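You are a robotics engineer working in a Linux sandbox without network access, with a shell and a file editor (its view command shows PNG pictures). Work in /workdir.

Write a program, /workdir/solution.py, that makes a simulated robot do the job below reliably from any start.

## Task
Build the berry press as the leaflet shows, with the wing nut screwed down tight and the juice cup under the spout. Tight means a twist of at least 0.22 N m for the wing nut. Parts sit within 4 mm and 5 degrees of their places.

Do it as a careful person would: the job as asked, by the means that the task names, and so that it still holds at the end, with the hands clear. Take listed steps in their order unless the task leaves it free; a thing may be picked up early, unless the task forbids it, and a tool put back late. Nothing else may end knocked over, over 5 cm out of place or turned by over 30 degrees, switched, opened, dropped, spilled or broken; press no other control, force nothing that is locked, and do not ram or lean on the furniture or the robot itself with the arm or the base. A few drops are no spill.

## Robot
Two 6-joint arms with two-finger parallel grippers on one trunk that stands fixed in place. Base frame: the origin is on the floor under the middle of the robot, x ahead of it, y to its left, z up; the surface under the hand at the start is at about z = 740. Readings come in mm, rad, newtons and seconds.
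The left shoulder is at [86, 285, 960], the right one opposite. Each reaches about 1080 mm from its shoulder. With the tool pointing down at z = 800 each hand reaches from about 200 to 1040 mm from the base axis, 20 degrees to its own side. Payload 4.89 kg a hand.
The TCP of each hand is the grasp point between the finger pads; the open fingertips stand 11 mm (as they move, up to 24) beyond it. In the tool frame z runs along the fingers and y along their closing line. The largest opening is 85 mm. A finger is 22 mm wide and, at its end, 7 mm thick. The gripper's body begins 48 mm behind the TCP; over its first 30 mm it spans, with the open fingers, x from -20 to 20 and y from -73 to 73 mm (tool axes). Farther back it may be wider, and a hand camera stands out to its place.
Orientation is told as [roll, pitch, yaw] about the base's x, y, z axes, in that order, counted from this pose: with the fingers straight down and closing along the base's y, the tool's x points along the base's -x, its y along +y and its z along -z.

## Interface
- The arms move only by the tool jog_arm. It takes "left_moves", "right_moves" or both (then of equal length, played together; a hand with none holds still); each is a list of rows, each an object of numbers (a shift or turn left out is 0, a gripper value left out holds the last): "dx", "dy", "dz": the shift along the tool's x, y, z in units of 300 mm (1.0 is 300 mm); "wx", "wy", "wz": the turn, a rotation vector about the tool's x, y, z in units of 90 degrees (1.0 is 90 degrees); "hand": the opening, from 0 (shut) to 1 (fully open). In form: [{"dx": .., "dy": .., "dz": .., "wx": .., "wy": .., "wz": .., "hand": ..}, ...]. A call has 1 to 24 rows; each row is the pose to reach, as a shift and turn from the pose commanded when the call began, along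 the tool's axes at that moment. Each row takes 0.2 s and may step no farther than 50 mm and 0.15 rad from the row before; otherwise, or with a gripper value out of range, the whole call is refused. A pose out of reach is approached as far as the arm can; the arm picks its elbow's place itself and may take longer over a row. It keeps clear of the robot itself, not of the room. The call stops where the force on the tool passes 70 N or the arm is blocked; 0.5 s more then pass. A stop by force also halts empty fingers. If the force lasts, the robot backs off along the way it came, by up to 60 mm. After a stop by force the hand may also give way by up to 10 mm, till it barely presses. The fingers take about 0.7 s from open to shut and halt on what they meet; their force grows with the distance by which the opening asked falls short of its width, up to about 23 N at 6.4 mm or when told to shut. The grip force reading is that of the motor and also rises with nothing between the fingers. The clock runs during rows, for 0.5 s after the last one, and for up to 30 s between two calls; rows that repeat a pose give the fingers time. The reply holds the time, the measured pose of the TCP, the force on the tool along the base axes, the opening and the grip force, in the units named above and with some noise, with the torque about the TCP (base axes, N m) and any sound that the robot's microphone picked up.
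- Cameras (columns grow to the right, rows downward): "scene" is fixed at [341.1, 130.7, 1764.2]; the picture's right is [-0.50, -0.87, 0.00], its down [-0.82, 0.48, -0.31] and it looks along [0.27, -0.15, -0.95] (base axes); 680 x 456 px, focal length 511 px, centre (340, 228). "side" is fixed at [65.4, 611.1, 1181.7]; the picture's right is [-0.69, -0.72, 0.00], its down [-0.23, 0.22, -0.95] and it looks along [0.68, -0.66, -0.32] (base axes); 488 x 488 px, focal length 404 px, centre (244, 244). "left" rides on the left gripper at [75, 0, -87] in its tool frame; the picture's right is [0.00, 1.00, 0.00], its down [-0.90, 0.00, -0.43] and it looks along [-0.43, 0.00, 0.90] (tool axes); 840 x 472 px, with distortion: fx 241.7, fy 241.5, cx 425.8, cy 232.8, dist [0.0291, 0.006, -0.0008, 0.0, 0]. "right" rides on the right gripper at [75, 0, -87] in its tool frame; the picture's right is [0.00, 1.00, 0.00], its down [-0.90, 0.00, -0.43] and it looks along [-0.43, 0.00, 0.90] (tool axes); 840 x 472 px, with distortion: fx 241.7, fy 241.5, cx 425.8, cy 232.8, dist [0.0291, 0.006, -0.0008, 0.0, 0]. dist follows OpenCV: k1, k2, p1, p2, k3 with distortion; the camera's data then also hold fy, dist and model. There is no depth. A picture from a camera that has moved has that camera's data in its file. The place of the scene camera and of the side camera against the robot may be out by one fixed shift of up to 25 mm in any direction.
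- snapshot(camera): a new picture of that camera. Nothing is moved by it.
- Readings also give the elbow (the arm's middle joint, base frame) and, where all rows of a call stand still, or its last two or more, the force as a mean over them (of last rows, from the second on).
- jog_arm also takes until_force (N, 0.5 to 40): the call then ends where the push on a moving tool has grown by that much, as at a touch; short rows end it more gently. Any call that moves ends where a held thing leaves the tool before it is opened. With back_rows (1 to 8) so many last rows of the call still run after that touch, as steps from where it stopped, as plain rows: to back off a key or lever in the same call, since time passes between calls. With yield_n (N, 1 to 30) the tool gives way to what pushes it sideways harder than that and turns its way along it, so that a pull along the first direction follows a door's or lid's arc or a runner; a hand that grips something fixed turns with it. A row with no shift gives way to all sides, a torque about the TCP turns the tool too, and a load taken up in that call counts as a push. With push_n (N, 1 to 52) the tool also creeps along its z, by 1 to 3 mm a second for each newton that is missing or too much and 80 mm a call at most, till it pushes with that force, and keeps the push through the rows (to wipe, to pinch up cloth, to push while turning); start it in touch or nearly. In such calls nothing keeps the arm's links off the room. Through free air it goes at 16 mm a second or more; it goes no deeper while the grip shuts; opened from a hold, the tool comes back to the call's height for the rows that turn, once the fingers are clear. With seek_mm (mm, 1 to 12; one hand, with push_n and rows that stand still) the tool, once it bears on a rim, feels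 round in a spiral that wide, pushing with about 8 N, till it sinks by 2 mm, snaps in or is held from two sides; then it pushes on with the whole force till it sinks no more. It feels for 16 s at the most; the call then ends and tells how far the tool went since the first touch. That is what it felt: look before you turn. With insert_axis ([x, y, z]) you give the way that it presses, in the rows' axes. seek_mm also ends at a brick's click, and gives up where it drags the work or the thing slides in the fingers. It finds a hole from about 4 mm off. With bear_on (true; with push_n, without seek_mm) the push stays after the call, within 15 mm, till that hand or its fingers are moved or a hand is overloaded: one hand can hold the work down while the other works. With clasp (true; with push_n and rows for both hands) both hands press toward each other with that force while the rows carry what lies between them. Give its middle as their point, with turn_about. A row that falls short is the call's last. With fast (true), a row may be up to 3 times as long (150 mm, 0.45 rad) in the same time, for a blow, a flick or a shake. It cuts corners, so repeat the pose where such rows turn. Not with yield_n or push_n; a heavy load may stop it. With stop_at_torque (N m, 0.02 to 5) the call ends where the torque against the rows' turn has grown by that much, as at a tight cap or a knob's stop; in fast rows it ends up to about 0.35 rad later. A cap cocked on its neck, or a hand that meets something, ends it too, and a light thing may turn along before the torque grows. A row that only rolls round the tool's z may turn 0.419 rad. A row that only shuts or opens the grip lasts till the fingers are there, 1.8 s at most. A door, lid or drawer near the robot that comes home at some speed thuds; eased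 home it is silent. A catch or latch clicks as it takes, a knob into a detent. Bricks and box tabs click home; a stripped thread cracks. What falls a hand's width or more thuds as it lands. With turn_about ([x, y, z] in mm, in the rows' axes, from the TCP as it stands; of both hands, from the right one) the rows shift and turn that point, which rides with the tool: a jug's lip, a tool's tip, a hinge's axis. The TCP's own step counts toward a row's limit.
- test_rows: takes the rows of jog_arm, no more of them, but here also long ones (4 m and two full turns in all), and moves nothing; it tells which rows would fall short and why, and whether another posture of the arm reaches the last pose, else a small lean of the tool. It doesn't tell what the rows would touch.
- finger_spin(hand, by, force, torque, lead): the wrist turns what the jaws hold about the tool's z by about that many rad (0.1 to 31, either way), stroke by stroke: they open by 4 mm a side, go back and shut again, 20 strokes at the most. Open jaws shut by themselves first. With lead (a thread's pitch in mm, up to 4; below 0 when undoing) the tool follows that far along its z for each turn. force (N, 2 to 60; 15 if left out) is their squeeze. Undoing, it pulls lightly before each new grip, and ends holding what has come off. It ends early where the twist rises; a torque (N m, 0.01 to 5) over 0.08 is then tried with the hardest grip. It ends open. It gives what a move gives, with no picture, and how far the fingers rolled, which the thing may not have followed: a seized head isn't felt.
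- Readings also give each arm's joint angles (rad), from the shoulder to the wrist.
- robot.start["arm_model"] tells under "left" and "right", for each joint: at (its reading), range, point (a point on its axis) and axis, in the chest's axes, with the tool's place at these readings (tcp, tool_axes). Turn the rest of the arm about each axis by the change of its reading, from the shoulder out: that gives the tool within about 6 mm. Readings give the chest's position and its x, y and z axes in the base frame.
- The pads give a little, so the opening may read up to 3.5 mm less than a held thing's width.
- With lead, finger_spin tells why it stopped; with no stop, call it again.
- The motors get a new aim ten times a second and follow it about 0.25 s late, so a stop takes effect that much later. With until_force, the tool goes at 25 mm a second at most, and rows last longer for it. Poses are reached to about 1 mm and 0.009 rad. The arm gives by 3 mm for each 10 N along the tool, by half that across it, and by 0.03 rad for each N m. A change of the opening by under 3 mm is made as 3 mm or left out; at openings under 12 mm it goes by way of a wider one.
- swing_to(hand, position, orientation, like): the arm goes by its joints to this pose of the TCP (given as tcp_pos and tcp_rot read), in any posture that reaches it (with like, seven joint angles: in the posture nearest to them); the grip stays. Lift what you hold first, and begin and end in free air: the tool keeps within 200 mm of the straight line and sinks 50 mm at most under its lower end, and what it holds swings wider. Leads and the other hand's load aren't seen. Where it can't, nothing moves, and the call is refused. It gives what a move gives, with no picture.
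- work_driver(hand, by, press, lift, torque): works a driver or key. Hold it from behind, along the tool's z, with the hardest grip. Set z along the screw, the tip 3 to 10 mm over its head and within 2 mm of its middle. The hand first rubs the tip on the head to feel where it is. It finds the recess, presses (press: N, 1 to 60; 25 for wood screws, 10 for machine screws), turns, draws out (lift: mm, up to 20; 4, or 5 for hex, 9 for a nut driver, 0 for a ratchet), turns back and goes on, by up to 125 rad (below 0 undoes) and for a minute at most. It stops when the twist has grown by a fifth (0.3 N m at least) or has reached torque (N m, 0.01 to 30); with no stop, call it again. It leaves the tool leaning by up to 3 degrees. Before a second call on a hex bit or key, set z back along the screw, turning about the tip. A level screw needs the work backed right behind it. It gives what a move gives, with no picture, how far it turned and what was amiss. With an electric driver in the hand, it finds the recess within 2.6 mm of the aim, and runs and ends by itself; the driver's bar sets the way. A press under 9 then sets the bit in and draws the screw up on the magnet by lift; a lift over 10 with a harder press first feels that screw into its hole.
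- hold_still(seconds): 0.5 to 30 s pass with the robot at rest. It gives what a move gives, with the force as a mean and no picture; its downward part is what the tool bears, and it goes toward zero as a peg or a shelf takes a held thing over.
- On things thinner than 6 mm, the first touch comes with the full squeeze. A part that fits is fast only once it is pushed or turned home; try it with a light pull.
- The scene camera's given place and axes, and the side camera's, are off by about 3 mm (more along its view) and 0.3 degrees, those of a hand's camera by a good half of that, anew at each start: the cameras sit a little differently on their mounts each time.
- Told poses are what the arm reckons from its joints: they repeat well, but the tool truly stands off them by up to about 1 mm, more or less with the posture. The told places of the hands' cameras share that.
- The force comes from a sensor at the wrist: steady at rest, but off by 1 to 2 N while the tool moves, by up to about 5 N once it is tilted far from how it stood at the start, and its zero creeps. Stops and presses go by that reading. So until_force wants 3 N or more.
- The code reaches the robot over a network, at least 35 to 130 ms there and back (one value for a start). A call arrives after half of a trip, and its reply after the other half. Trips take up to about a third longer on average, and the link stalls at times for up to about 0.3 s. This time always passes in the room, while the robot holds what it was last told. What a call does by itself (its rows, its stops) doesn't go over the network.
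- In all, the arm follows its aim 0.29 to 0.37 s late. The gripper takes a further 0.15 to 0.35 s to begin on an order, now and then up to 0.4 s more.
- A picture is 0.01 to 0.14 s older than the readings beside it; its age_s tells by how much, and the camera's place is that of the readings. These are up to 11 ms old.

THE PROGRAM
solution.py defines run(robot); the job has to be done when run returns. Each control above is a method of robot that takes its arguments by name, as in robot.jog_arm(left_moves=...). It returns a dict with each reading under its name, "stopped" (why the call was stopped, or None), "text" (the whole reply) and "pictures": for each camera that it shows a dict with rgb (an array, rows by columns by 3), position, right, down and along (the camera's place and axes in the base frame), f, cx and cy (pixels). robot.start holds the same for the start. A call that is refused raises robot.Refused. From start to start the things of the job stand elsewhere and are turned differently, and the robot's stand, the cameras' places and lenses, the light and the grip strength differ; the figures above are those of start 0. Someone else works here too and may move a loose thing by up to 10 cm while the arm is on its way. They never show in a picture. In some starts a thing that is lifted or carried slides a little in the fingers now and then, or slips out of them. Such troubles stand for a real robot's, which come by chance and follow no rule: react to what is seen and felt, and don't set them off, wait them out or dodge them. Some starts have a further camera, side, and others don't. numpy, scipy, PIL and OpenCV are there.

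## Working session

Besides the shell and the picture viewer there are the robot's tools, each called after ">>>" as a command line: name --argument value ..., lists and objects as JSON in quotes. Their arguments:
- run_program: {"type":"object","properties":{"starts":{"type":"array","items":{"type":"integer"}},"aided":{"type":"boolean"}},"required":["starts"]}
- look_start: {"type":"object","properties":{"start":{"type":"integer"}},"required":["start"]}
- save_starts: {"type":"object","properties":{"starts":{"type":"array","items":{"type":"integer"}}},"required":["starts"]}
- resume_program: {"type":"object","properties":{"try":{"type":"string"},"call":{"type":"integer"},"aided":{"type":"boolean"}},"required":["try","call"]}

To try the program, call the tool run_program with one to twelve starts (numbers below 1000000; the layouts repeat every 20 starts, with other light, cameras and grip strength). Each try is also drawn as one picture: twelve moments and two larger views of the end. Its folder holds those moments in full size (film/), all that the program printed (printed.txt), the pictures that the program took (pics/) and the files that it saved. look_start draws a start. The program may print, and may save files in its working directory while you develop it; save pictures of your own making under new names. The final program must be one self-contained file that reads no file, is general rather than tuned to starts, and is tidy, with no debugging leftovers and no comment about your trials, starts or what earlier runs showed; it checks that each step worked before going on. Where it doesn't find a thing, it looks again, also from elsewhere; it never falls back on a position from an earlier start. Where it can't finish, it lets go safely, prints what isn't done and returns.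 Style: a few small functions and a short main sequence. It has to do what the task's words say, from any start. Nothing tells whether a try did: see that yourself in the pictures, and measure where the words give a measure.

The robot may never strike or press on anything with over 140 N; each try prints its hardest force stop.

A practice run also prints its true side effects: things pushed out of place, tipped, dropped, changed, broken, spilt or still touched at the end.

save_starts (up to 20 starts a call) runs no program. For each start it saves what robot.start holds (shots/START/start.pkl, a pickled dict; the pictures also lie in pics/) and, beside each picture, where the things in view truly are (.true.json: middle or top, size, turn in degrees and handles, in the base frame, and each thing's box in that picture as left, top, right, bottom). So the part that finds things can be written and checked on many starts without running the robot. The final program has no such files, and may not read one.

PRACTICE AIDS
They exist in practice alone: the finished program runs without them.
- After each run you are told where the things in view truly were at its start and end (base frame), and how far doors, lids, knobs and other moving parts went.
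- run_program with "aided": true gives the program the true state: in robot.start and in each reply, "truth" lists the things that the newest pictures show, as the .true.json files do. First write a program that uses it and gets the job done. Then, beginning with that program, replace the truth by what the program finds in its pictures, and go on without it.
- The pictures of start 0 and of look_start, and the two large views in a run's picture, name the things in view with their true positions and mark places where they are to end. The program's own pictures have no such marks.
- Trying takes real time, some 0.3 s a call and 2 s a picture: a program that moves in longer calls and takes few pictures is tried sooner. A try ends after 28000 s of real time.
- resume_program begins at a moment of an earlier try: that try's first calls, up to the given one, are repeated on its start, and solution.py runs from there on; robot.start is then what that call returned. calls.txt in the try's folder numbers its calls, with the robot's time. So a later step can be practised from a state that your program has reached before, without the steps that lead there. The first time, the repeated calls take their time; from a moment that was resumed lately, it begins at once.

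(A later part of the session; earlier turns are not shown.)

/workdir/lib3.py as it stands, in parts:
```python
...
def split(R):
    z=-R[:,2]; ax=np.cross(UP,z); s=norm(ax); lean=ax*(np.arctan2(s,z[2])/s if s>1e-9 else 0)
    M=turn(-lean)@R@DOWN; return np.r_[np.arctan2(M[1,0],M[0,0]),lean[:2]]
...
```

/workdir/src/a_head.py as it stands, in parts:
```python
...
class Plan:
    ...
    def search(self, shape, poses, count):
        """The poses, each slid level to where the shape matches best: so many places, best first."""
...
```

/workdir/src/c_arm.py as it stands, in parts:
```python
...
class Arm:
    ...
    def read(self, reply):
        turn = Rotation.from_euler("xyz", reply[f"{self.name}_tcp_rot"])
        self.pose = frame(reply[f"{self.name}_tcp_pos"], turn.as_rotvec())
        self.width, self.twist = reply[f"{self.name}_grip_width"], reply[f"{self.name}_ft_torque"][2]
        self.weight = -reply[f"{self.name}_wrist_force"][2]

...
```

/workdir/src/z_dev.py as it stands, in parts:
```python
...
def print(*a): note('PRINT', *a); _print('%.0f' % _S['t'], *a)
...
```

```bash
cd /workdir; cat > t35.py <<'E'
import glob,re,numpy as np,sys
tot=0
for f in sorted(glob.glob('runs/0*/notes.txt')):
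    L=open(f).read().split('\n')
    if any('DELIB' in l for l in L) or f[5:8] in('024','025','026','027') or f[5:8]<sys.argv[1]: continue
    tot+=1; rod=None; step=''; 
    for k,l in enumerate(L):
        m=re.search(r'mounts .*\[(\S+) (\S+) 740',l)
        if m: rod=np.array(m.groups(),float)
        if '> achieve' in l: step=l.split('achieve')[1].strip() or 'cup/screw'
        if 'left the tool' in l or ('slipped' in l and 'left the tool' not in L[k-1]):
            m=re.search(r'\[(\S+), (\S+), (\S+)\]',l)
            res=next((x.split()[-1] for x in L[k:] if '====' in x),'?')
            print(f[5:-10],step,(np.array(m.groups(),float)-(*rod,0)).round() if m and rod is not None else l[:60],res)
print(tot)
E
python3 t35.py 010
```

```text
017_start1 -5 [ -30.  163. 1042.] True
017_start15 spacer 174 [-134. -513. 1033.] ?
017_start15 spacer 174  404  665.4   PRINT Trouble: the right arm did not get where ?
020_start0 pressing board 84  133  230.6 PRINT the part slipped out of the fingers ?
020_start0 pressing board 84  150  256.0 PRINT the part slipped out of the fingers ?
020_start0 pressing board 84  167  282.0 PRINT the part slipped out of the fingers ?
020_start1 pressing board 84   68  125.5 PRINT the part slipped out of the fingers ?
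020_start1 pressing board 84   85  150.1 PRINT the part slipped out of the fingers ?
020_start1 pressing board 84  102  174.4 PRINT the part slipped out of the fingers ?
020_start12 pressing board 84  118  205.0 PRINT the part slipped out of the fingers ?
020_start12 pressing board 84  135  231.3 PRINT the part slipped out of the fingers ?
020_start12 pressing board 84  152  255.3 PRINT the part slipped out of the fingers ?
020_start15 pressing board 84   69  119.0 PRINT the part slipped out of the fingers ?
020_start15 pressing board 84   85  139.4 PRINT the part slipped out of the fingers ?
020_start15 pressing board 84  102  163.2 PRINT the part slipped out of the fingers ?
020_start2 pressing board 84   66  117.6 PRINT the part slipped out of the fingers ?
020_start3 pressing board 84   67  117.2 PRINT the part slipped out of the fingers ?
020_start4 pressing board 84  133  218.7 PRINT the part slipped out of the fingers ?
020_start4 pressing board 84  150  242.1 PRINT the part slipped out of the fingers ?
020_start4 pressing board 84  167  266.0 PRINT the part slipped out of the fingers ?
020_start5 pressing board 84  101  175.7 PRINT the part slipped out of the fingers ?
020_start5 pressing board 84  118  199.4 PRINT the part slipped out of the fingers ?
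020_start5 pressing board 84  135  224.7 PRINT the part slipped out of the fingers ?
020_start6 pressing board 84   84  147.4 PRINT the part slipped out of the fingers ?
020_start6 pressing board 84  101  172.3 PRINT the part slipped out of the fingers ?
020_start6 pressing board 84  118  196.9 PRINT the part slipped out of the fingers ?
020_start7 pressing board 84  129  216.9 PRINT the part slipped out of the fingers ?
020_start7 pressing board 84  146  242.7 PRINT the part slipped out of the fingers ?
020_start7 pressing board 84  163  269.2 PRINT the part slipped out of the fingers ?
020_start8 pressing board 84  253  475.8 PRINT the part slipped out of the fingers ?
020_start8 pressing board 84  270  499.0 PRINT the part slipped out of the fingers ?
020_start8 pressing board 84  287  524.9 PRINT the part slipped out of the fingers ?
020_start9 pressing board 84   97  160.5 PRINT the part slipped out of the fingers ?
020_start9 pressing board 84  114  184.3 PRINT the part slipped out of the fingers ?
020_start9 pressing board 84  131  207.8 PRINT the part slipped out of the fingers ?
021_start1 spacer 146 [-107. -274.  986.] True
021_start10 wing nut 222 [-132. -259.  885.] True
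021_start22 spacer 146 [  42. -484.  808.] True
021_start23 cup/screw [0.000e+00 1.000e+00 1.027e+03] True
021_start23 cup/screw  409  694.1   PRINT Trouble: the left arm did not get where  True
021_start23 cup/screw [-135. -419.  901.] True
021_start8 spacer 174 [ -53. -371.  819.] True
021_start8 washer 202 [ -54. -215. 1031.] True
021_start8 washer 202 [ -62. -255. 1031.] True
021_start8 wing nut 222 [-134. -427.  819.] True
022_start0 pressing board 84   71  121.0 PRINT the part slipped out of the fingers ?
022_start0 pressing board 84   84  143.7 PRINT the part slipped out of the fingers ?
022_start0 pressing board 84  101  173.5 PRINT the part slipped out of the fingers ?
022_start0 pressing board 84  114  197.2 PRINT the part slipped out of the fingers ?
022_start0 pressing board 84  135  232.1 PRINT the part slipped out of the fingers ?
022_start0 pressing board 84  156  269.6 PRINT the part slipped out of the fingers ?
022_start0 pressing board 84  173  299.8 PRINT the part slipped out of the fingers ?
022_start0 pressing board 84  198  341.2 PRINT the part slipped out of the fingers ?
022_start0 pressing board 84  220  376.0 PRINT the part slipped out of the fingers ?
022_start0 pressing board 84  233  398.7 PRINT the part slipped out of the fingers ?
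022_start0 pressing board 84  254  431.9 PRINT the part slipped out of the fingers ?
022_start0 pressing board 84  276  466.2 PRINT the part slipped out of the fingers ?
022_start0 pressing board 84  298  500.7 PRINT the part slipped out of the fingers ?
022_start11 pressing board 84   71  118.9 PRINT the part slipped out of the fingers ?
022_start11 pressing board 84   84  141.7 PRINT the part slipped out of the fingers ?
022_start11 pressing board 84  102  173.6 PRINT the part slipped out of the fingers ?
022_start11 pressing board 84  115  197.1 PRINT the part slipped out of the fingers ?
022_start11 pressing board 84  137  232.6 PRINT the part slipped out of the fingers ?
022_start11 pressing board 84  158  266.4 PRINT the part slipped out of the fingers ?
022_start11 pressing board 84  176  298.9 PRINT the part slipped out of the fingers ?
022_start11 pressing board 84  189  321.2 PRINT the part slipped out of the fingers ?
022_start11 pressing board 84  210  355.4 PRINT the part slipped out of the fingers ?
022_start11 pressing board 84  223  378.6 PRINT the part slipped out of the fingers ?
022_start11 pressing board 84  248  419.0 PRINT the part slipped out of the fingers ?
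022_start11 pressing board 84  270  457.2 PRINT the part slipped out of the fingers ?
022_start11 pressing board 84  284  484.0 PRINT the part slipped out of the fingers ?
022_start11 pressing board 84  299  513.8 PRINT the part slipped out of the fingers ?
022_start13 pressing board 84   71  115.8 PRINT the part slipped out of the fingers ?
022_start13 pressing board 84   84  137.6 PRINT the part slipped out of the fingers ?
022_start13 pressing board 84  101  167.0 PRINT the part slipped out of the fingers ?
022_start13 pressing board 84  125  204.7 PRINT the part slipped out of the fingers ?
022_start13 pressing board 84  138  227.3 PRINT the part slipped out of the fingers ?
022_start13 pressing board 84  173  285.9 PRINT the part slipped out of the fingers ?
022_start13 pressing board 84  253  422.1 PRINT the part slipped out of the fingers ?
022_start13 pressing board 84 [-112. -415. 1027.] ?
022_start13 pressing board 84  294  481.3 PRINT the part slipped out of the fingers ?
022_start13 pressing board 84 [ 168. -455.  974.] ?
022_start13 pressing board 84  335  544.2 PRINT the part slipped out of the fingers ?
022_start14 pressing board 84   71  120.8 PRINT the part slipped out of the fingers ?
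022_start14 pressing board 84 [ 128. -327.  829.] ?
022_start14 pressing board 84  100  169.8 PRINT the part slipped out of the fingers ?
022_start14 pressing board 84  123  205.9 PRINT the part slipped out of the fingers ?
022_start14 pressing board 84 [  34. -370.  934.] ?
022_start14 pressing board 84  148  249.9 PRINT the part slipped out of the fingers ?
022_start14 pressing board 84  166  282.9 PRINT the part slipped out of the fingers ?
022_start14 pressing board 84  191  325.8 PRINT the part slipped out of the fingers ?
022_start14 pressing board 84  212  359.1 PRINT the part slipped out of the fingers ?
022_start14 pressing board 84  227  385.7 PRINT the part slipped out of the fingers ?
022_start14 pressing board 84  298  516.1 PRINT the part slipped out of the fingers ?
022_start14 pressing board 84  311  542.3 PRINT the part slipped out of the fingers ?
022_start14 pressing board 84  324  565.8 PRINT the part slipped out of the fingers ?
022_start14 pressing board 84  347  605.1 PRINT the part slipped out of the fingers ?
022_start15 pressing board 84 [  77. -381.  829.] ?
022_start15 pressing board 84   76  130.7 PRINT the part slipped out of the fingers ?
022_start15 pressing board 84   95  162.7 PRINT the part slipped out of the fingers ?
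022_start15 pressing board 84  116  200.1 PRINT the part slipped out of the fingers ?
022_start15 pressing board 84  149  256.1 PRINT the part slipped out of the fingers ?
022_start15 pressing board 84  170  292.0 PRINT the part slipped out of the fingers ?
022_start15 pressing board 84  183  316.5 PRINT the part slipped out of the fingers ?
022_start15 pressing board 84  196  339.5 PRINT the part slipped out of the fingers ?
022_start15 pressing board 84  209  363.4 PRINT the part slipped out of the fingers ?
022_start15 pressing board 84  227  394.4 PRINT the part slipped out of the fingers ?
022_start15 pressing board 84  248  426.4 PRINT the part slipped out of the fingers ?
022_start15 pressing board 84  269  458.2 PRINT the part slipped out of the fingers ?
022_start15 pressing board 84  282  482.7 PRINT the part slipped out of the fingers ?
022_start2 pressing board 84   71  121.6 PRINT the part slipped out of the fingers ?
022_start2 pressing board 84   84  144.6 PRINT the part slipped out of the fingers ?
022_start2 pressing board 84  101  176.5 PRINT the part slipped out of the fingers ?
022_start2 pressing board 84  123  213.7 PRINT the part slipped out of the fingers ?
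022_start2 pressing board 84  136  236.5 PRINT the part slipped out of the fingers ?
022_start2 pressing board 84  157  275.7 PRINT the part slipped out of the fingers ?
022_start2 pressing board 84  217  374.2 PRINT the part slipped out of the fingers ?
022_start2 pressing board 84  239  408.7 PRINT the part slipped out of the fingers ?
022_start3 pressing board 84   72  121.5 PRINT the part slipped out of the fingers ?
022_start3 pressing board 84   85  144.4 PRINT the part slipped out of the fingers ?
022_start3 pressing board 84  102  174.8 PRINT the part slipped out of the fingers ?
022_start3 pressing board 84  115  198.8 PRINT the part slipped out of the fingers ?
022_start3 pressing board 84  128  223.7 PRINT the part slipped out of the fingers ?
022_start3 pressing board 84  143  249.2 PRINT the part slipped out of the fingers ?
022_start3 pressing board 84  164  284.6 PRINT the part slipped out of the fingers ?
022_start3 pressing board 84  185  317.8 PRINT the part slipped out of the fingers ?
022_start3 pressing board 84  198  341.1 PRINT the part slipped out of the fingers ?
022_start3 pressing board 84  219  374.7 PRINT the part slipped out of the fingers ?
022_start3 pressing board 84  241  410.8 PRINT the part slipped out of the fingers ?
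022_start3 pressing board 84  262  446.2 PRINT the part slipped out of the fingers ?
022_start3 pressing board 84  287  495.1 PRINT the part slipped out of the fingers ?
022_start4 pressing board 84   72  119.8 PRINT the part slipped out of the fingers ?
022_start4 pressing board 84   86  142.9 PRINT the part slipped out of the fingers ?
022_start4 pressing board 84  104  173.6 PRINT the part slipped out of the fingers ?
022_start4 pressing board 84  119  201.6 PRINT the part slipped out of the fingers ?
022_start4 pressing board 84  132  226.9 PRINT the part slipped out of the fingers ?
022_start4 pressing board 84  145  251.8 PRINT the part slipped out of the fingers ?
022_start4 pressing board 84  170  292.8 PRINT the part slipped out of the fingers ?
022_start4 pressing board 84  255  434.1 PRINT the part slipped out of the fingers ?
022_start4 pressing board 84  268  458.2 PRINT the part slipped out of the fingers ?
022_start4 pressing board 84  286  487.3 PRINT the part slipped out of the fingers ?
022_start4 pressing board 84  307  521.5 PRINT the part slipped out of the fingers ?
022_start4 pressing board 84  334  564.5 PRINT the part slipped out of the fingers ?
022_start5 pressing board 84   71  122.4 PRINT the part slipped out of the fingers ?
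022_start5 pressing board 84   84  145.9 PRINT the part slipped out of the fingers ?
022_start5 pressing board 84  102  177.8 PRINT the part slipped out of the fingers ?
022_start5 pressing board 84  124  214.2 PRINT the part slipped out of the fingers ?
022_start5 pressing board 84  146  252.8 PRINT the part slipped out of the fingers ?
022_start5 pressing board 84  169  293.3 PRINT the part slipped out of the fingers ?
022_start5 pressing board 84  190  329.1 PRINT the part slipped out of the fingers ?
022_start5 pressing board 84  203  353.4 PRINT the part slipped out of the fingers ?
022_start5 pressing board 84  218  380.2 PRINT the part slipped out of the fingers ?
022_start5 pressing board 84  239  414.8 PRINT the part slipped out of the fingers ?
022_start5 pressing board 84  253  439.9 PRINT the part slipped out of the fingers ?
022_start5 pressing board 84  278  480.6 PRINT the part slipped out of the fingers ?
022_start5 pressing board 84  291  504.4 PRINT the part slipped out of the fingers ?
022_start5 pressing board 84  331  573.2 PRINT the part slipped out of the fingers ?
022_start6 pressing board 84   72  123.6 PRINT the part slipped out of the fingers ?
022_start6 pressing board 84   85  146.6 PRINT the part slipped out of the fingers ?
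022_start6 pressing board 84  102  177.2 PRINT the part slipped out of the fingers ?
022_start6 pressing board 84  132  227.3 PRINT the part slipped out of the fingers ?
022_start6 pressing board 84  154  262.6 PRINT the part slipped out of the fingers ?
022_start6 pressing board 84  171  294.4 PRINT the part slipped out of the fingers ?
022_start6 pressing board 84  192  329.1 PRINT the part slipped out of the fingers ?
022_start6 pressing board 84  205  354.4 PRINT the part slipped out of the fingers ?
022_start6 pressing board 84  229  394.6 PRINT the part slipped out of the fingers ?
022_start6 pressing board 84  242  417.9 PRINT the part slipped out of the fingers ?
022_start6 pressing board 84  258  446.9 PRINT the part slipped out of the fingers ?
022_start6 pressing board 84  279  480.6 PRINT the part slipped out of the fingers ?
022_start6 pressing board 84  300  514.3 PRINT the part slipped out of the fingers ?
022_start7 pressing board 84   73  128.6 PRINT the part slipped out of the fingers ?
022_start7 pressing board 84   87  155.1 PRINT the part slipped out of the fingers ?
022_start7 pressing board 84  104  186.9 PRINT the part slipped out of the fingers ?
022_start7 pressing board 84  117  213.8 PRINT the part slipped out of the fingers ?
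022_start7 pressing board 84  130  241.4 PRINT the part slipped out of the fingers ?
022_start7 pressing board 84  143  269.1 PRINT the part slipped out of the fingers ?
022_start7 pressing board 84 [-157. -270.  949.] ?
022_start7 pressing board 84  173  325.0 PRINT the part slipped out of the fingers ?
022_start7 pressing board 84  186  348.4 PRINT the part slipped out of the fingers ?
022_start7 pressing board 84  207  383.4 PRINT the part slipped out of the fingers ?
022_start7 pressing board 84  221  408.1 PRINT the part slipped out of the fingers ?
022_start7 pressing board 84  243  444.1 PRINT the part slipped out of the fingers ?
022_start7 pressing board 84  256  466.9 PRINT the part slipped out of the fingers ?
022_start7 pressing board 84  277  501.3 PRINT the part slipped out of the fingers ?
022_start9 pressing board 84   71  119.5 PRINT the part slipped out of the fingers ?
022_start9 pressing board 84   86  144.1 PRINT the part slipped out of the fingers ?
022_start9 pressing board 84  103  176.2 PRINT the part slipped out of the fingers ?
022_start9 pressing board 84  116  202.6 PRINT the part slipped out of the fingers ?
022_start9 pressing board 84  137  237.8 PRINT the part slipped out of the fingers ?
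022_start9 pressing board 84  163  277.5 PRINT the part slipped out of the fingers ?
022_start9 pressing board 84  180  307.3 PRINT the part slipped out of the fingers ?
022_start9 pressing board 84  193  330.0 PRINT the part slipped out of the fingers ?
022_start9 pressing board 84  209  357.7 PRINT the part slipped out of the fingers ?
022_start9 pressing board 84  231  393.8 PRINT the part slipped out of the fingers ?
022_start9 pressing board 84  261  443.9 PRINT the part slipped out of the fingers ?
022_start9 pressing board 84  292  493.8 PRINT the part slipped out of the fingers ?
023_start101 2 [-19. 101. 960.] True
023_start103 0 [ 30. -68. 963.] True
023_start106 cup/screw [ -89. -322.  844.] False
023_start107 spacer 118 [ -63. -488.  836.] True
023_start110 3 [ 86. 130. 959.] True
028_start114 2 [ 23.  71. 960.] True
028_start114 spacer 118 [  65. -472.  835.] True
028_start116 hoop 156 [  86. -341.  838.] True
028_start116 spacer 174 [ -97. -424.  834.] True
028_start116 cup/screw [-184. -476.  844.] True
028_start118 spacer 174 [ -39. -532.  834.] True
028_start119 spacer 146 [ -57. -480.  835.] True
028_start119 cup/screw [  -8. -164.  829.] True
028_start122 wing nut 222 [-150. -275.  836.] True
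80
```

```bash
cd /workdir && ls && wc -l src/*.py && cat build.sh
```

```text
body.py
build.sh
ed.py
ev.sh
left0.pkl
lib0.py
lib1.py
lib2.py
lib3.py
meas.py
o.py
o1.txt
o2.txt
pics
right0.pkl
runs
shots
solution.py
src
src_017
src_021
src_023b
src_024
src_026
start0
strays.pkl
t1.py
t10.py
t11.py
t12.py
t13.py
t14.py
t15.py
t16.py
t17.py
t18.py
t19.py
t2.py
t20.py
t21.py
t22.py
t23.py
t24.py
t25.py
t26.py
t27.py
t28.py
t29.py
t3.py
t30.py
t31.py
t32.py
t33.py
t34.py
t35.py
t4.py
t5.py
t6.py
t7.py
t8.py
t9.py
t_dims.py
t_lib.py
t_mock.py
t_parts.py
tr.py
truth.py
v
vt.py
x1.py
x_drop.py
x_exp.py
x_fall.py
x_feed.py
  385 src/a_head.py
  113 src/b_find.py
  156 src/b_stray.py
  147 src/c_arm.py
  554 src/d_job.py
  291 src/e_right.py
   34 src/f_run.py
   81 src/z_dev.py
 1761 total
#!/bin/bash
# build.sh [final] : concatenates the sources into solution.py
cd /workdir; cat src/[a-f]_*.py > solution.py
[ "$1" = final ] || cat src/z_dev.py >> solution.py
[ -n "$2" ] && cat $2 >> solution.py
python3 -c "import solution" && wc -l solution.py
```

```bash
cd /workdir && cat src/a_head.py src/c_arm.py
```

```text
"""Builds the berry press: board, staves, hoop, spacers, washer, wing nut and cup.

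Things are found by fitting their outlines to the edges in the hand cameras' pictures.
Lengths are in mm and angles in rad. A pose is a 4x4 matrix in the base frame; a thing's
origin is the middle of its underside, and the x axis of the press runs along its spout.
"""
from collections import namedtuple
from itertools import combinations, product

import cv2
import numpy as np
from numpy.linalg import inv, norm
from scipy.spatial import ConvexHull
from scipy.spatial.transform import Rotation

TABLE, TRAY = 740.0, 752.0
UP = np.array([0.0, 0.0, 1.0])

# rings: (radius, height) of the round edges seen from above; foot: radius of the underside;
# width: what the jaws close on; clear: how far above the underside the fingertips stay.
Kind = namedtuple("Kind", "name radius height rings foot width clear")
BOARD = Kind("pressing board", 49, 34, ((21.2, 34), (6.7, 34), (48.5, 13.8)), 48.8, 44, 18)
HOOP = Kind("hoop", 68, 19, ((67.5, 18.7), (54.9, 18.7)), 67.6, 13, 7)
SPACER = Kind("spacer", 24, 28, ((23.6, 28), (8.9, 28), (6.9, 25.8)), 24.0, 47, 5)
WASHER = Kind("washer", 19, 10, ((18.5, 9.7), (8.1, 9.7)), 19.2, 37, 1.5)
NUT = Kind("wing nut", 36, 29, ((12.5, 20), (8.0, 20)), 13.0, 25, 3)
CUP = Kind("cup", 28, 42, ((27.1, 42.4), (24.4, 42.4)), 25.5, 53, 14)
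KINDS = (BOARD, HOOP, SPACER, WASHER, NUT, CUP)
PLANK = Kind("stave", 11, 110, (), 5, 10, 0)

# The press, with heights above the table.
FLOOR, ROD_TOP, STAVE_TOP, TONGUE = 84, 236, 172, 5
POCKET_RADIUS, CUP_DISTANCE = 55.8, 136.3
STAVE = np.array([22.0, 10.0, 110.0])
SOCKETS = [(x, y) for y in (-67.5, -22.5, 22.5, 67.5) for x in (-75, 0, 75)]
SEAT_HOOP, SEAT_NUT = 156, 212

CLEAR = 1030  # height of the TCP at which the fingers pass over the finished press
LOW = 808  # height at which a carried part passes over the other loose ones
LOWEST = 933  # height of the TCP at which the palm still clears the rod
PITCHES = (0, 0.14, 0.28, 0.42)  # leaning the hand back adds reach
TIGHT = 0.32  # N m
BACK = 50  # how far the hand stands off before it closes in on a fallen part
ATTEMPTS = 8


class Trouble(Exception):
    """A step went wrong in a way that another attempt may mend."""


def attempt(step, *arguments):
    """The step's result; None, with a word on why, if it runs into trouble."""
    try:
        return step(*arguments)
    except Trouble as trouble:
        print(f"Trouble: {trouble}")
        return None


# ---------------------------------------------------------------- geometry

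def frame(at=(0, 0, 0), turn=(0, 0, 0)):
    pose = np.eye(4)
    pose[:3, :3], pose[:3, 3] = Rotation.from_rotvec(turn).as_matrix(), at
    return pose


def upright(at, yaw=0.0):
    return frame(at, yaw * UP)


def apply(pose, points):
    return np.asarray(points, float) @ pose[:3, :3].T + pose[:3, 3]


def shifted(pose, by):
    return frame(by) @ pose


def nudged(pose, step):
    """The pose shifted by step[:3] and turned about its own origin by step[3:]."""
    return frame(pose[:3, 3] + step[:3], step[3:]) @ shifted(pose, -pose[:3, 3])


def yaw_of(pose):
    return np.arctan2(pose[1, 0], pose[0, 0])


def tilt_of(pose):
    """The level rotation vector that takes the vertical into the pose's z axis."""
    axis = np.cross(UP, pose[:3, 2])
    return axis * np.arctan2(norm(axis), pose[2, 2]) / max(norm(axis), 1e-9)


def angle_of(pose):
    return Rotation.from_matrix(pose[:3, :3]).magnitude()


def apart(a, b):
    return norm(a[:2, 3] - b[:2, 3])


def wrap(angle, period=2 * np.pi):
    return (angle + period / 2) % period - period / 2


# ---------------------------------------------------------------- outlines
# An outline is an (n, 2, 3) array of short strokes along a thing's edges. A shape is a
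# function that gives the outline seen from an eye, both in the thing's own frame.

def arc(radius, z, count, middle=0.0, half=np.pi):
    angle = middle + half * (2 * (np.arange(count) + 0.5) / count - 1)[:, None] + [0, 0.01]
    return np.stack([radius * np.cos(angle), radius * np.sin(angle), np.full_like(angle, z)], -1)


def line(a, b, count):
    along = ((np.arange(count) + 1) / (count + 1))[:, None] + [0, 0.01]
    return np.array(a) + along[..., None] * np.subtract(b, a)


def rectangle(x, y, z, x_count, y_count):
    return np.vstack([line((-x, s * y, z), (x, s * y, z), x_count) for s in (-1, 1)]
                     + [line((s * x, -y, z), (s * x, y, z), y_count) for s in (-1, 1)])


def cylinder(radius, low, high, taper=0):
    return np.vstack([arc(radius - taper, low, 20)[:, 0], arc(radius, high, 20)[:, 0]])


def hoop_pieces(z):
    return [np.vstack([arc(r, z + rise, 3, k * np.pi / 6, 0.42)[:, 0] for r in (54, 69) for rise in (0, HOOP.height)])
            for k in range(12)]


def box(size):
    return np.array(list(product((-0.5, 0.5), (-0.5, 0.5), (0, 1)))) * size


def ring_outline(kind):
    return np.vstack([arc(radius, z, int(14 + radius / 2)) for radius, z in kind.rings])


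def top_shape(kind):
    outline = ring_outline(kind)
    return lambda eye: outline


def wing_outline(eye_x):
    ridge = [line((13, y, 18.5), (30, y, 28), 4) for y in (-2.8, 2.8)] + [line((30, y, 28), (36, y, 24), 1) for y in (-2.8, 2.8)]
    end = 10 if eye_x > 36 else 24
    return np.vstack(ridge + [line((35.7, -3, end), (35.7, 3, end), 2)])


def part_shape(kind):
    def shape(eye):
        parts = [ring_outline(kind)]
        spread = np.hypot(*eye[:2])
        if spread > kind.foot + 0.2 * eye[2]:
            half = 0.75 * np.arccos(kind.foot / spread)
            parts.append(arc(kind.foot, 0.3, 10, np.arctan2(eye[1], eye[0]), half))
        if kind is NUT:
            parts += [wing_outline(-eye[0]) * (-1, 1, 1), wing_outline(eye[0])]
        return np.vstack(parts)
    return shape


def press_shape(eye):
    sector = np.vstack([rectangle(5.1, 11.05, FLOOR, 2, 3) + [POCKET_RADIUS, 0, 0],
                        line((69.6, -18.6, FLOOR), (69.6, 18.6, FLOOR), 5)])
    parts = [apply(upright((0, 0, 0), k * np.pi / 6), sector) for k in range(12)]
    parts += [arc(radius, 75.4, 60, np.pi, np.pi - 0.3) for radius in (91.9, 94.8)]
    parts += [line((100, y, 4.6), (136, y, 4.6), 8) for y in (-34.2, 34.2)]
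    return np.vstack(parts + [arc(34.2, 4.6, 24, 0, np.pi / 2) + [136, 0, 0]])


def stave_top():
    return rectangle(10.5, 4.6, STAVE[2] - 0.3, 4, 2)


def stave_shape(eye):
    corners = [(x, y) for x in (-11, 11) for y in (-5, 5) if eye[0] * x > x * x or eye[1] * y > y * y]
    return np.vstack([stave_top()] + [line((x, y, 80), (x, y, 108), 3) for x, y in corners])


def rack_shape(sockets):
    outline = np.vstack([rectangle(110, 92.4, 0, 30, 30)] + [stave_top() + [x, y, 0] for x, y in sockets])
    return lambda eye: outline


# ---------------------------------------------------------------- pictures

def fingertip(width):
    """How far the fingertips stand beyond the TCP at this opening."""
    return np.sqrt(57.15 ** 2 - (width / 2 - 5.2) ** 2) - 32.4


def sample(image, pixels):
    flat = np.clip(pixels, -9, 2000).astype(np.float32).reshape(-1, pixels.shape[-2], 2)
    values = cv2.remap(image, flat, None, cv2.INTER_LINEAR, borderMode=cv2.BORDER_REPLICATE)
    return values.reshape(pixels.shape[:-1] + image.shape[2:])


def edge_field(image, grain):
    """Two channels: the cosine and sine of twice the edges' direction, faded where they are faint."""
    gx, gy = (cv2.Sobel(image, cv2.CV_32F, *order, scale=1 / 8) for order in ((1, 0), (0, 1)))
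    xx, yy, xy = (gx * gx).sum(2), (gy * gy).sum(2), (gx * gy).sum(2)
    return np.dstack([yy - xx, -2 * xy]) / (xx + yy + np.float32(grain ** 2))[..., None]


def doubled(strokes):
    angle = 2 * np.arctan2(*np.moveaxis(strokes[..., 1, :2] - strokes[..., 0, :2], -1, 0)[::-1])
    return np.stack([np.cos(angle), np.sin(angle)], -1)


class View:
    """A hand camera's picture, with a map of what is hidden in it."""

    def __init__(self, picture, arm):
        self.arm, self.lens, self.tool = arm, picture, arm.pose
        self.image = cv2.GaussianBlur(np.sqrt(picture["rgb"].astype(np.float32) / 255), (0, 0), 0.6)
        self.grain = max(0.015, 2.5 * np.median(norm(np.diff(self.image, axis=0), axis=2)))
        self.field = edge_field(self.image, self.grain)
        axes = np.array([picture["right"], picture["down"], picture["along"]]).T
        self.told = frame(picture["position"], Rotation.from_matrix(axes).as_rotvec())
        self.cover = np.zeros(self.image.shape[:2], np.float32)
        self.cover[:3] = self.cover[375:] = self.cover[:, :3] = self.cover[:, -3:] = 9999
        half, tip = arm.width / 2, fingertip(arm.width)
        finger = [(x, half + y, z - tip) for x in (-12, 12) for y, z in ((-0.5, -1), (8, -1), (15, 22), (15, 40), (-0.5, 40))]
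        links = [(x, half + y, z - tip) for x, y, z in ((8, 3, 42), (8, 29, 49), (-11, 0, 38), (40, 75, 70), (40, 0, 70))]
        for corners, side in product((finger, links), (-1, 1)):
            self.hide(apply(arm.pose, np.multiply(corners, (1, side, 1))), 9999)

    @property
    def camera(self):
        return self.told @ self.arm.mount

    def project(self, points):
        local = apply(inv(self.camera), points)
        x, y = np.moveaxis(local[..., :2] / np.maximum(local[..., 2:], 1), -1, 0)
        k1, k2, p1, p2, k3 = self.lens["dist"]
        r = x * x + y * y
        gain = 1 + r * (k1 + r * (k2 + r * k3))
        u = x * gain + 2 * p1 * x * y + p2 * (r + 2 * x * x)
        v = y * gain + 2 * p2 * x * y + p1 * (r + 2 * y * y)
        return np.stack([self.lens["f"] * u + self.lens["cx"], self.lens["fy"] * v + self.lens["cy"]], -1)

    def hide(self, corners, below=None):
        """Marks a convex body as hiding what lies lower than it."""
        mask = np.zeros(self.cover.shape, np.uint8)
        hull = cv2.convexHull(np.clip(self.project(corners), -3000, 3000).round().astype(np.int32))
        cv2.fillConvexPoly(mask, hull, 1)
        below = corners[:, 2].min() + 1 if below is None else below
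        self.cover = np.maximum(self.cover, cv2.dilate(mask, None) * np.float32(below))

    def sees(self, points):
        return sample(self.cover, self.project(points)) < points[..., 2]

    def outline(self, shape, pose):
        """The strokes of the shape that are in sight, in its own frame, and their share of all."""
        strokes = shape(apply(inv(pose), self.camera[:3, 3]))
        seen = self.sees(apply(pose, strokes[:, 0]))
        return strokes[seen], seen.mean()

    def contrast(self, strokes):
        """From -1 to 1: how well the picture's edges run along each stroke."""
        pixels = self.project(strokes)
        return (sample(self.field, pixels[..., 0, :]) * doubled(pixels)).sum(-1)

    def colour(self, points):
        return np.median(sample(self.image, self.project(points)), 0) ** 2

    def hue(self, points):
        colours = sample(self.image, self.project(points)) + 0.01
        return colours / colours.sum(-1, keepdims=True)

    def edges(self, strokes, reach):
        """The strongest edge across each stroke: its pixel, its normal and whether there is one."""
        start, end = np.moveaxis(self.project(strokes), 1, 0)
        normal = (end - start)[:, ::-1] * [-1, 1] / norm(end - start, axis=1)[:, None]
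        offsets = np.arange(-reach - 1, reach + 1.1, 0.25)
        profile = sample(self.image, start[:, None] + offsets[:, None] * normal[:, None])
        slope, offsets = norm(profile[:, 6:] - profile[:, :-6], axis=2) / 1.5, offsets[3:-3]
        peak = (slope[:, 1:-1] >= slope[:, :-2]) & (slope[:, 1:-1] > slope[:, 2:])
        rank = peak * slope[:, 1:-1] * np.exp(-(offsets[1:-1] / reach) ** 2)
        best, rows = rank.argmax(1) + 1, np.arange(len(strokes))
        before, top, after = (slope[rows, best + k] for k in (-1, 0, 1))
        offset = offsets[best] + 0.25 * np.clip((before - after) / (2 * (before - 2 * top + after) - 1e-9), -1, 1)
        return start + offset[:, None] * normal, normal, (rank.max(1) > 0) & (top > 0.7 * self.grain)


class Plan:
    """A view redrawn as seen from straight above, for sliding outlines over an area."""
    STEP, BORDER = 1.4, 106

    def __init__(self, view, middle=None, span=(220, 260)):
        self.view, self.fields = view, {}
        middle = apply(view.tool, (-15, 0, 0)) if middle is None else middle
        self.x, self.y = (m + self.STEP * np.arange(-int(s / self.STEP) - self.BORDER, int(s / self.STEP) + self.BORDER)
                          for m, s in zip(middle, span))

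    def field(self, z):
        if z not in self.fields:
            x, y = np.meshgrid(self.x[::4], self.y[::4])
            coarse = self.view.project(np.dstack([x, y, np.full_like(x, z)])).clip(-99, 2000).astype(np.float32)
            pixels = cv2.warpAffine(coarse, np.diag([4.0, 4, 1])[:2], (len(self.x), len(self.y)))
            field = edge_field(sample(self.view.image, pixels), 1.5 * self.view.grain)
            self.fields[z] = cv2.split(field * (sample(self.view.cover, pixels) < z)[..., None])
        return self.fields[z]

    def search(self, shape, poses, count):
        """The poses, each slid level to where the shape matches best: so many places, best first."""
        b, scores = self.BORDER, []
        eye = self.view.camera[:3, 3] - (self.x.mean(), self.y.mean(), 0)
        for pose in poses:
            strokes = apply(pose, shape(apply(inv(pose), eye)))
            score = np.zeros((len(self.y) - 2 * b, len(self.x) - 2 * b), np.float32)
            directions = doubled((strokes - eye) / (eye[2] - strokes[..., 2:])) / len(strokes)
            for (x, y, z), weights in zip(strokes[:, 0], directions):
                column, row = b + round(x / self.STEP), b + round(y / self.STEP)
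                for channel, weight in zip(self.field(2 * round(z / 2)), weights):
                    cv2.scaleAdd(channel[row:row + score.shape[0], column:column + score.shape[1]], weight, score, score)
            scores.append(score)
        best = np.max(scores, 0)
        rows, columns = np.nonzero((best == cv2.dilate(best, np.ones((15, 15)))) & (best > 0.15))
        peaks = sorted(zip(rows, columns), key=lambda peak: -best[peak])[:count]
        return [shifted(poses[np.argmax([s[r, c] for s in scores])], (self.x[b + c], self.y[b + r], 0)) for r, c in peaks]


# ---------------------------------------------------------------- fitting
# How far a fit may be expected to move a pose: x, y, z and the turns about them.
FLAT = (20, 20, 0, 0, 0, 0.3)
LOOSE = (20, 20, 6, 0.2, 0.2, 0.3)
MOUNT = (2, 2, 2, 0.004, 0.004, 0.004)


def fit(views, shape, pose, spread=FLAT, reaches=(3, 2, 1.5, 1.2), calibrate=False):
    """Draws the shape onto the views' edges; with calibrate, the camera's mount is fitted as well."""
    arm = views[0].arm
    mount, scale = arm.mount, np.r_[spread, np.multiply(MOUNT, calibrate)]
    free = np.flatnonzero(scale)
    state = np.zeros(12)
    for reach in reaches:
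        found = []
        for view in views:
            strokes = view.outline(shape, nudged(pose, state[:6]))[0]
            if len(strokes):
                pixels, normals, real = view.edges(apply(nudged(pose, state[:6]), strokes), reach)
                found.append((view, strokes[real, 0], pixels[real], normals[real]))

        def errors(trial):
            now, arm.mount = nudged(pose, trial[:6]), nudged(mount, trial[6:])
            return np.concatenate([[]] + [((view.project(apply(now, points)) - pixels) * normals).sum(1)
                                          for view, points, pixels, normals in found])

        for _ in range(3):
            miss = errors(state)
            slopes = np.array([errors(state + 1e-4 * scale * np.eye(12)[k]) - miss for k in free]) / 1e-4
            weighted = slopes / (1 + (miss / (0.3 * reach)) ** 2) / (0.5 * reach) ** 2
            pull = weighted @ miss + state[free] / scale[free]
            state[free] -= scale[free] * np.linalg.solve(weighted @ slopes.T + np.eye(len(free)), pull)
        arm.mount = nudged(mount, state[6:])
    return nudged(pose, state[:6])


def quality(view, shape, pose, least=0.35):
    """The mean contrast along the shape's outline; 0 if too little of it is in sight."""
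    strokes, share = view.outline(shape, pose)
    return view.contrast(apply(pose, strokes)).mean() if share >= least else 0.0


def slide(view, shape, pose, span, axes=np.eye(3)[:2]):
    """The pose shifted along two axes, by up to span, to where the outline matches best."""
    strokes = view.outline(shape, pose)[0]
    if not len(strokes):
        return pose
    shifts = np.array(list(product(np.linspace(-span, span, 17), repeat=2))) @ axes
    scores = view.contrast(apply(pose, strokes) + shifts[:, None, None]).mean(1)
    return shifted(pose, shifts[scores.argmax()])


def spin(view, shape, pose, angles):
    """The pose turned about its z axis by that angle at which the outline matches best."""
    return max((pose @ upright((0, 0, 0), a) for a in angles), key=lambda p: quality(view, shape, p, 0.1))


# ---------------------------------------------------------------- the arms

class Arm:
    """One arm. Its pose is the TCP's, with z up the wrist and x away from the camera."""
    STRETCH = 811

    def __init__(self, robot, name):
        self.robot, self.name, self.side = robot, name, 1 if name == "left" else -1
        self.base = np.add(robot.start["chest position"], robot.start["arm_model"][name]["point"][0])
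        self.mount = np.eye(4)  # the camera's true pose against its told one
        self.load = np.eye(4)  # the held thing's pose in the hand
        self.origin = None  # the hand's pose where that thing can be put back; None when it is empty
        self.parted = np.eye(4)  # a thing's pose as it last left the fingers
        self.read(robot.start)

    def read(self, reply):
        turn = Rotation.from_euler("xyz", reply[f"{self.name}_tcp_rot"])
        self.pose = frame(reply[f"{self.name}_tcp_pos"], turn.as_rotvec())
        self.width, self.twist = reply[f"{self.name}_grip_width"], reply[f"{self.name}_ft_torque"][2]
        self.weight = -reply[f"{self.name}_wrist_force"][2]

    def look(self):
        return View(self.robot.snapshot(camera=self.name)["pictures"][self.name], self)

    def bearing(self, pose):
        return np.arctan2(pose[1, 3] - self.base[1], pose[0, 3] - self.base[0])

    def wrist(self, pose):
        """The joints of the wrist at this pose, from the hand to the forearm."""
        outer = apply(pose, (0, 0, 242)) - self.base
        swing = np.arctan2(outer[1], outer[0]) + self.side * np.arcsin(134 / norm(outer[:2]))
        across = np.array([-np.sin(swing), np.cos(swing), 0])
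        link = np.cross(across, pose[:3, 2])
        inner = outer - 100 * link / norm(link)
        return self.base + [outer, inner, inner - across * (inner @ across)]

    def stretch(self, pose):
        return norm(self.wrist(pose)[-1] - self.base)

    def reaches(self, pose, twist=2.1):
        """Tells whether the arm gets to this pose with the hand turned by less than twist, and short of its stop."""
        outer, inner, forearm = self.wrist(pose)
        return (norm(forearm - self.base) < self.STRETCH - 5 and abs(wrap(yaw_of(pose) - self.bearing(pose))) < twist
                and pose[:3, 0] @ (outer - inner) > 100 * np.cos(2.95))

    def leaned(self, pose):
        """The pose, leaned toward the shoulder about the load's origin as far as the reach asks."""
        axis = np.cross(pose[:3, 3] - self.base, UP)
        for angle in np.arange(0, 0.9, 0.01):
            lean = nudged(pose @ self.load, np.r_[0, 0, 0, angle * axis / norm(axis)]) @ inv(self.load)
            if self.stretch(lean) < self.STRETCH:
                return lean
        raise Trouble(f"the way leads out of the {self.name} arm's reach")

    def jog(self, steps, opening=None, **options):
        """Plays shifts and turns in the hand's frame as rows; tells why it was stopped, if it was."""
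        scale = np.array([-300, 300, -300, -np.pi / 2, np.pi / 2, -np.pi / 2])
        grip = {} if opening is None else {"hand": opening / 85}
        rows = [dict(zip(("dx", "dy", "dz", "wx", "wy", "wz"), (step / scale).tolist()), **grip) for step in steps]
        try:
            reply = self.robot.jog_arm(**{f"{self.name}_moves": rows}, **options)
        except self.robot.Refused as refusal:
            raise Trouble(f"a move was refused: {refusal}")
        self.read(reply)
        if self.origin is not None and (self.width < 5 or "left the tool" in (reply["stopped"] or "")):
            self.parted, self.load, self.origin = self.held, np.eye(4), None
            raise Trouble("the part slipped out of the fingers")
        return reply["stopped"]

    def follow(self, poses, opening=None, **options):
        for first in range(0, len(poses), 20):
            steps = [inv(self.pose) @ pose for pose in poses[first:first + 20]]
            steps = [np.r_[step[:3, 3], Rotation.from_matrix(step[:3, :3]).as_rotvec()] for step in steps]
            stopped = self.jog(steps + steps[-1:], opening, **options)
            if stopped:
                return stopped
        return None

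    def coordinates(self, pose):
        """Place, tilt and yaw; the yaw is counted so that it never runs through the wrist's stop."""
        yaw, bearing = yaw_of(frame(turn=-tilt_of(pose)) @ pose), self.bearing(pose)
        return np.r_[pose[:3, 3], tilt_of(pose), bearing + wrap(yaw - bearing)]

    def path(self, goals, pace, ease=0):
        """Poses on the straight ways from goal to goal, at most pace apart, and closer at both ends."""
        knots = np.array([self.coordinates(pose) for pose in [self.pose] + goals])

        def along(share):
            point = np.array([np.interp(share, range(len(knots)), column) for column in knots.T])
            return self.leaned(frame(point[:3], point[3:6]) @ upright((0, 0, 0), point[6]))

        shares = np.linspace(0, len(goals), 12 * len(goals) + 1)
        poses = [self.pose] + [along(share) for share in shares[1:]]
        hops = [inv(a) @ b for a, b in zip(poses, poses[1:])]
        rows = np.cumsum([0] + [max(norm(hop[:3, 3]) / pace, angle_of(hop) / 0.125, 1e-6) for hop in hops])
        count = int(np.ceil(rows[-1])) + (ease if rows[-1] > 0.3 else 0)
        speed = np.minimum(np.minimum(np.arange(count), np.arange(count)[::-1]) + 0.5, max(ease, 0.5))
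        return [along(share) for share in np.interp(np.cumsum(speed) / speed.sum() * rows[-1], rows, shares)]

    def move(self, *goals, opening=None, within=3.0):
        """Moves through free air, gently with a load, and corrects what the load's origin is then off by."""
        poses = self.path(list(goals), 45 if self.origin is None else 26, 2)
        stopped = self.follow(poses, opening)
        for _ in range(3):
            miss = (poses[-1] @ self.load - self.pose @ self.load)[:3, 3]
            if stopped or norm(miss) > 25:
                raise Trouble(f"the {self.name} arm did not get where it was sent: {stopped}")
            if norm(miss) < within:
                return
            stopped = self.follow([shifted(self.pose, miss)])

    def feel(self, goal, force, pace=5):
        """Moves slowly, and stops at a touch of this force; tells whether it touched."""
        return bool(self.follow(self.path([goal], pace), until_force=force))

    def rise(self, z):
        if z > self.pose[2, 3] + 3:
            self.move(shifted(self.pose, (z - self.pose[2, 3]) * UP))

    def back_off(self):
        self.move(self.pose @ frame((0, 0, BACK)))

    def grip(self, opening):
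        self.jog([np.zeros(6)], opening)

    def take(self, pose, width):
        """Shuts the jaws on the thing at this pose."""
        self.grip(0)
        if abs(self.width - width) > 4:
            self.grip(min(width + 16, 85))
            raise Trouble(f"the jaws closed to {self.width} mm instead of {width} mm")
        self.load, self.origin = inv(self.pose) @ pose, self.pose

    def release(self, opening):
        self.parted, self.load, self.origin = self.held, np.eye(4), None
        self.grip(opening)

    @property
    def held(self):
        return self.pose @ self.load

    def holding(self, at, yaw, load=None):
        """The hand's pose, headed along yaw, that has the load stand upright at this place."""
        hand = inv(self.load if load is None else load)
        return upright(at, yaw - yaw_of(hand)) @ hand
```

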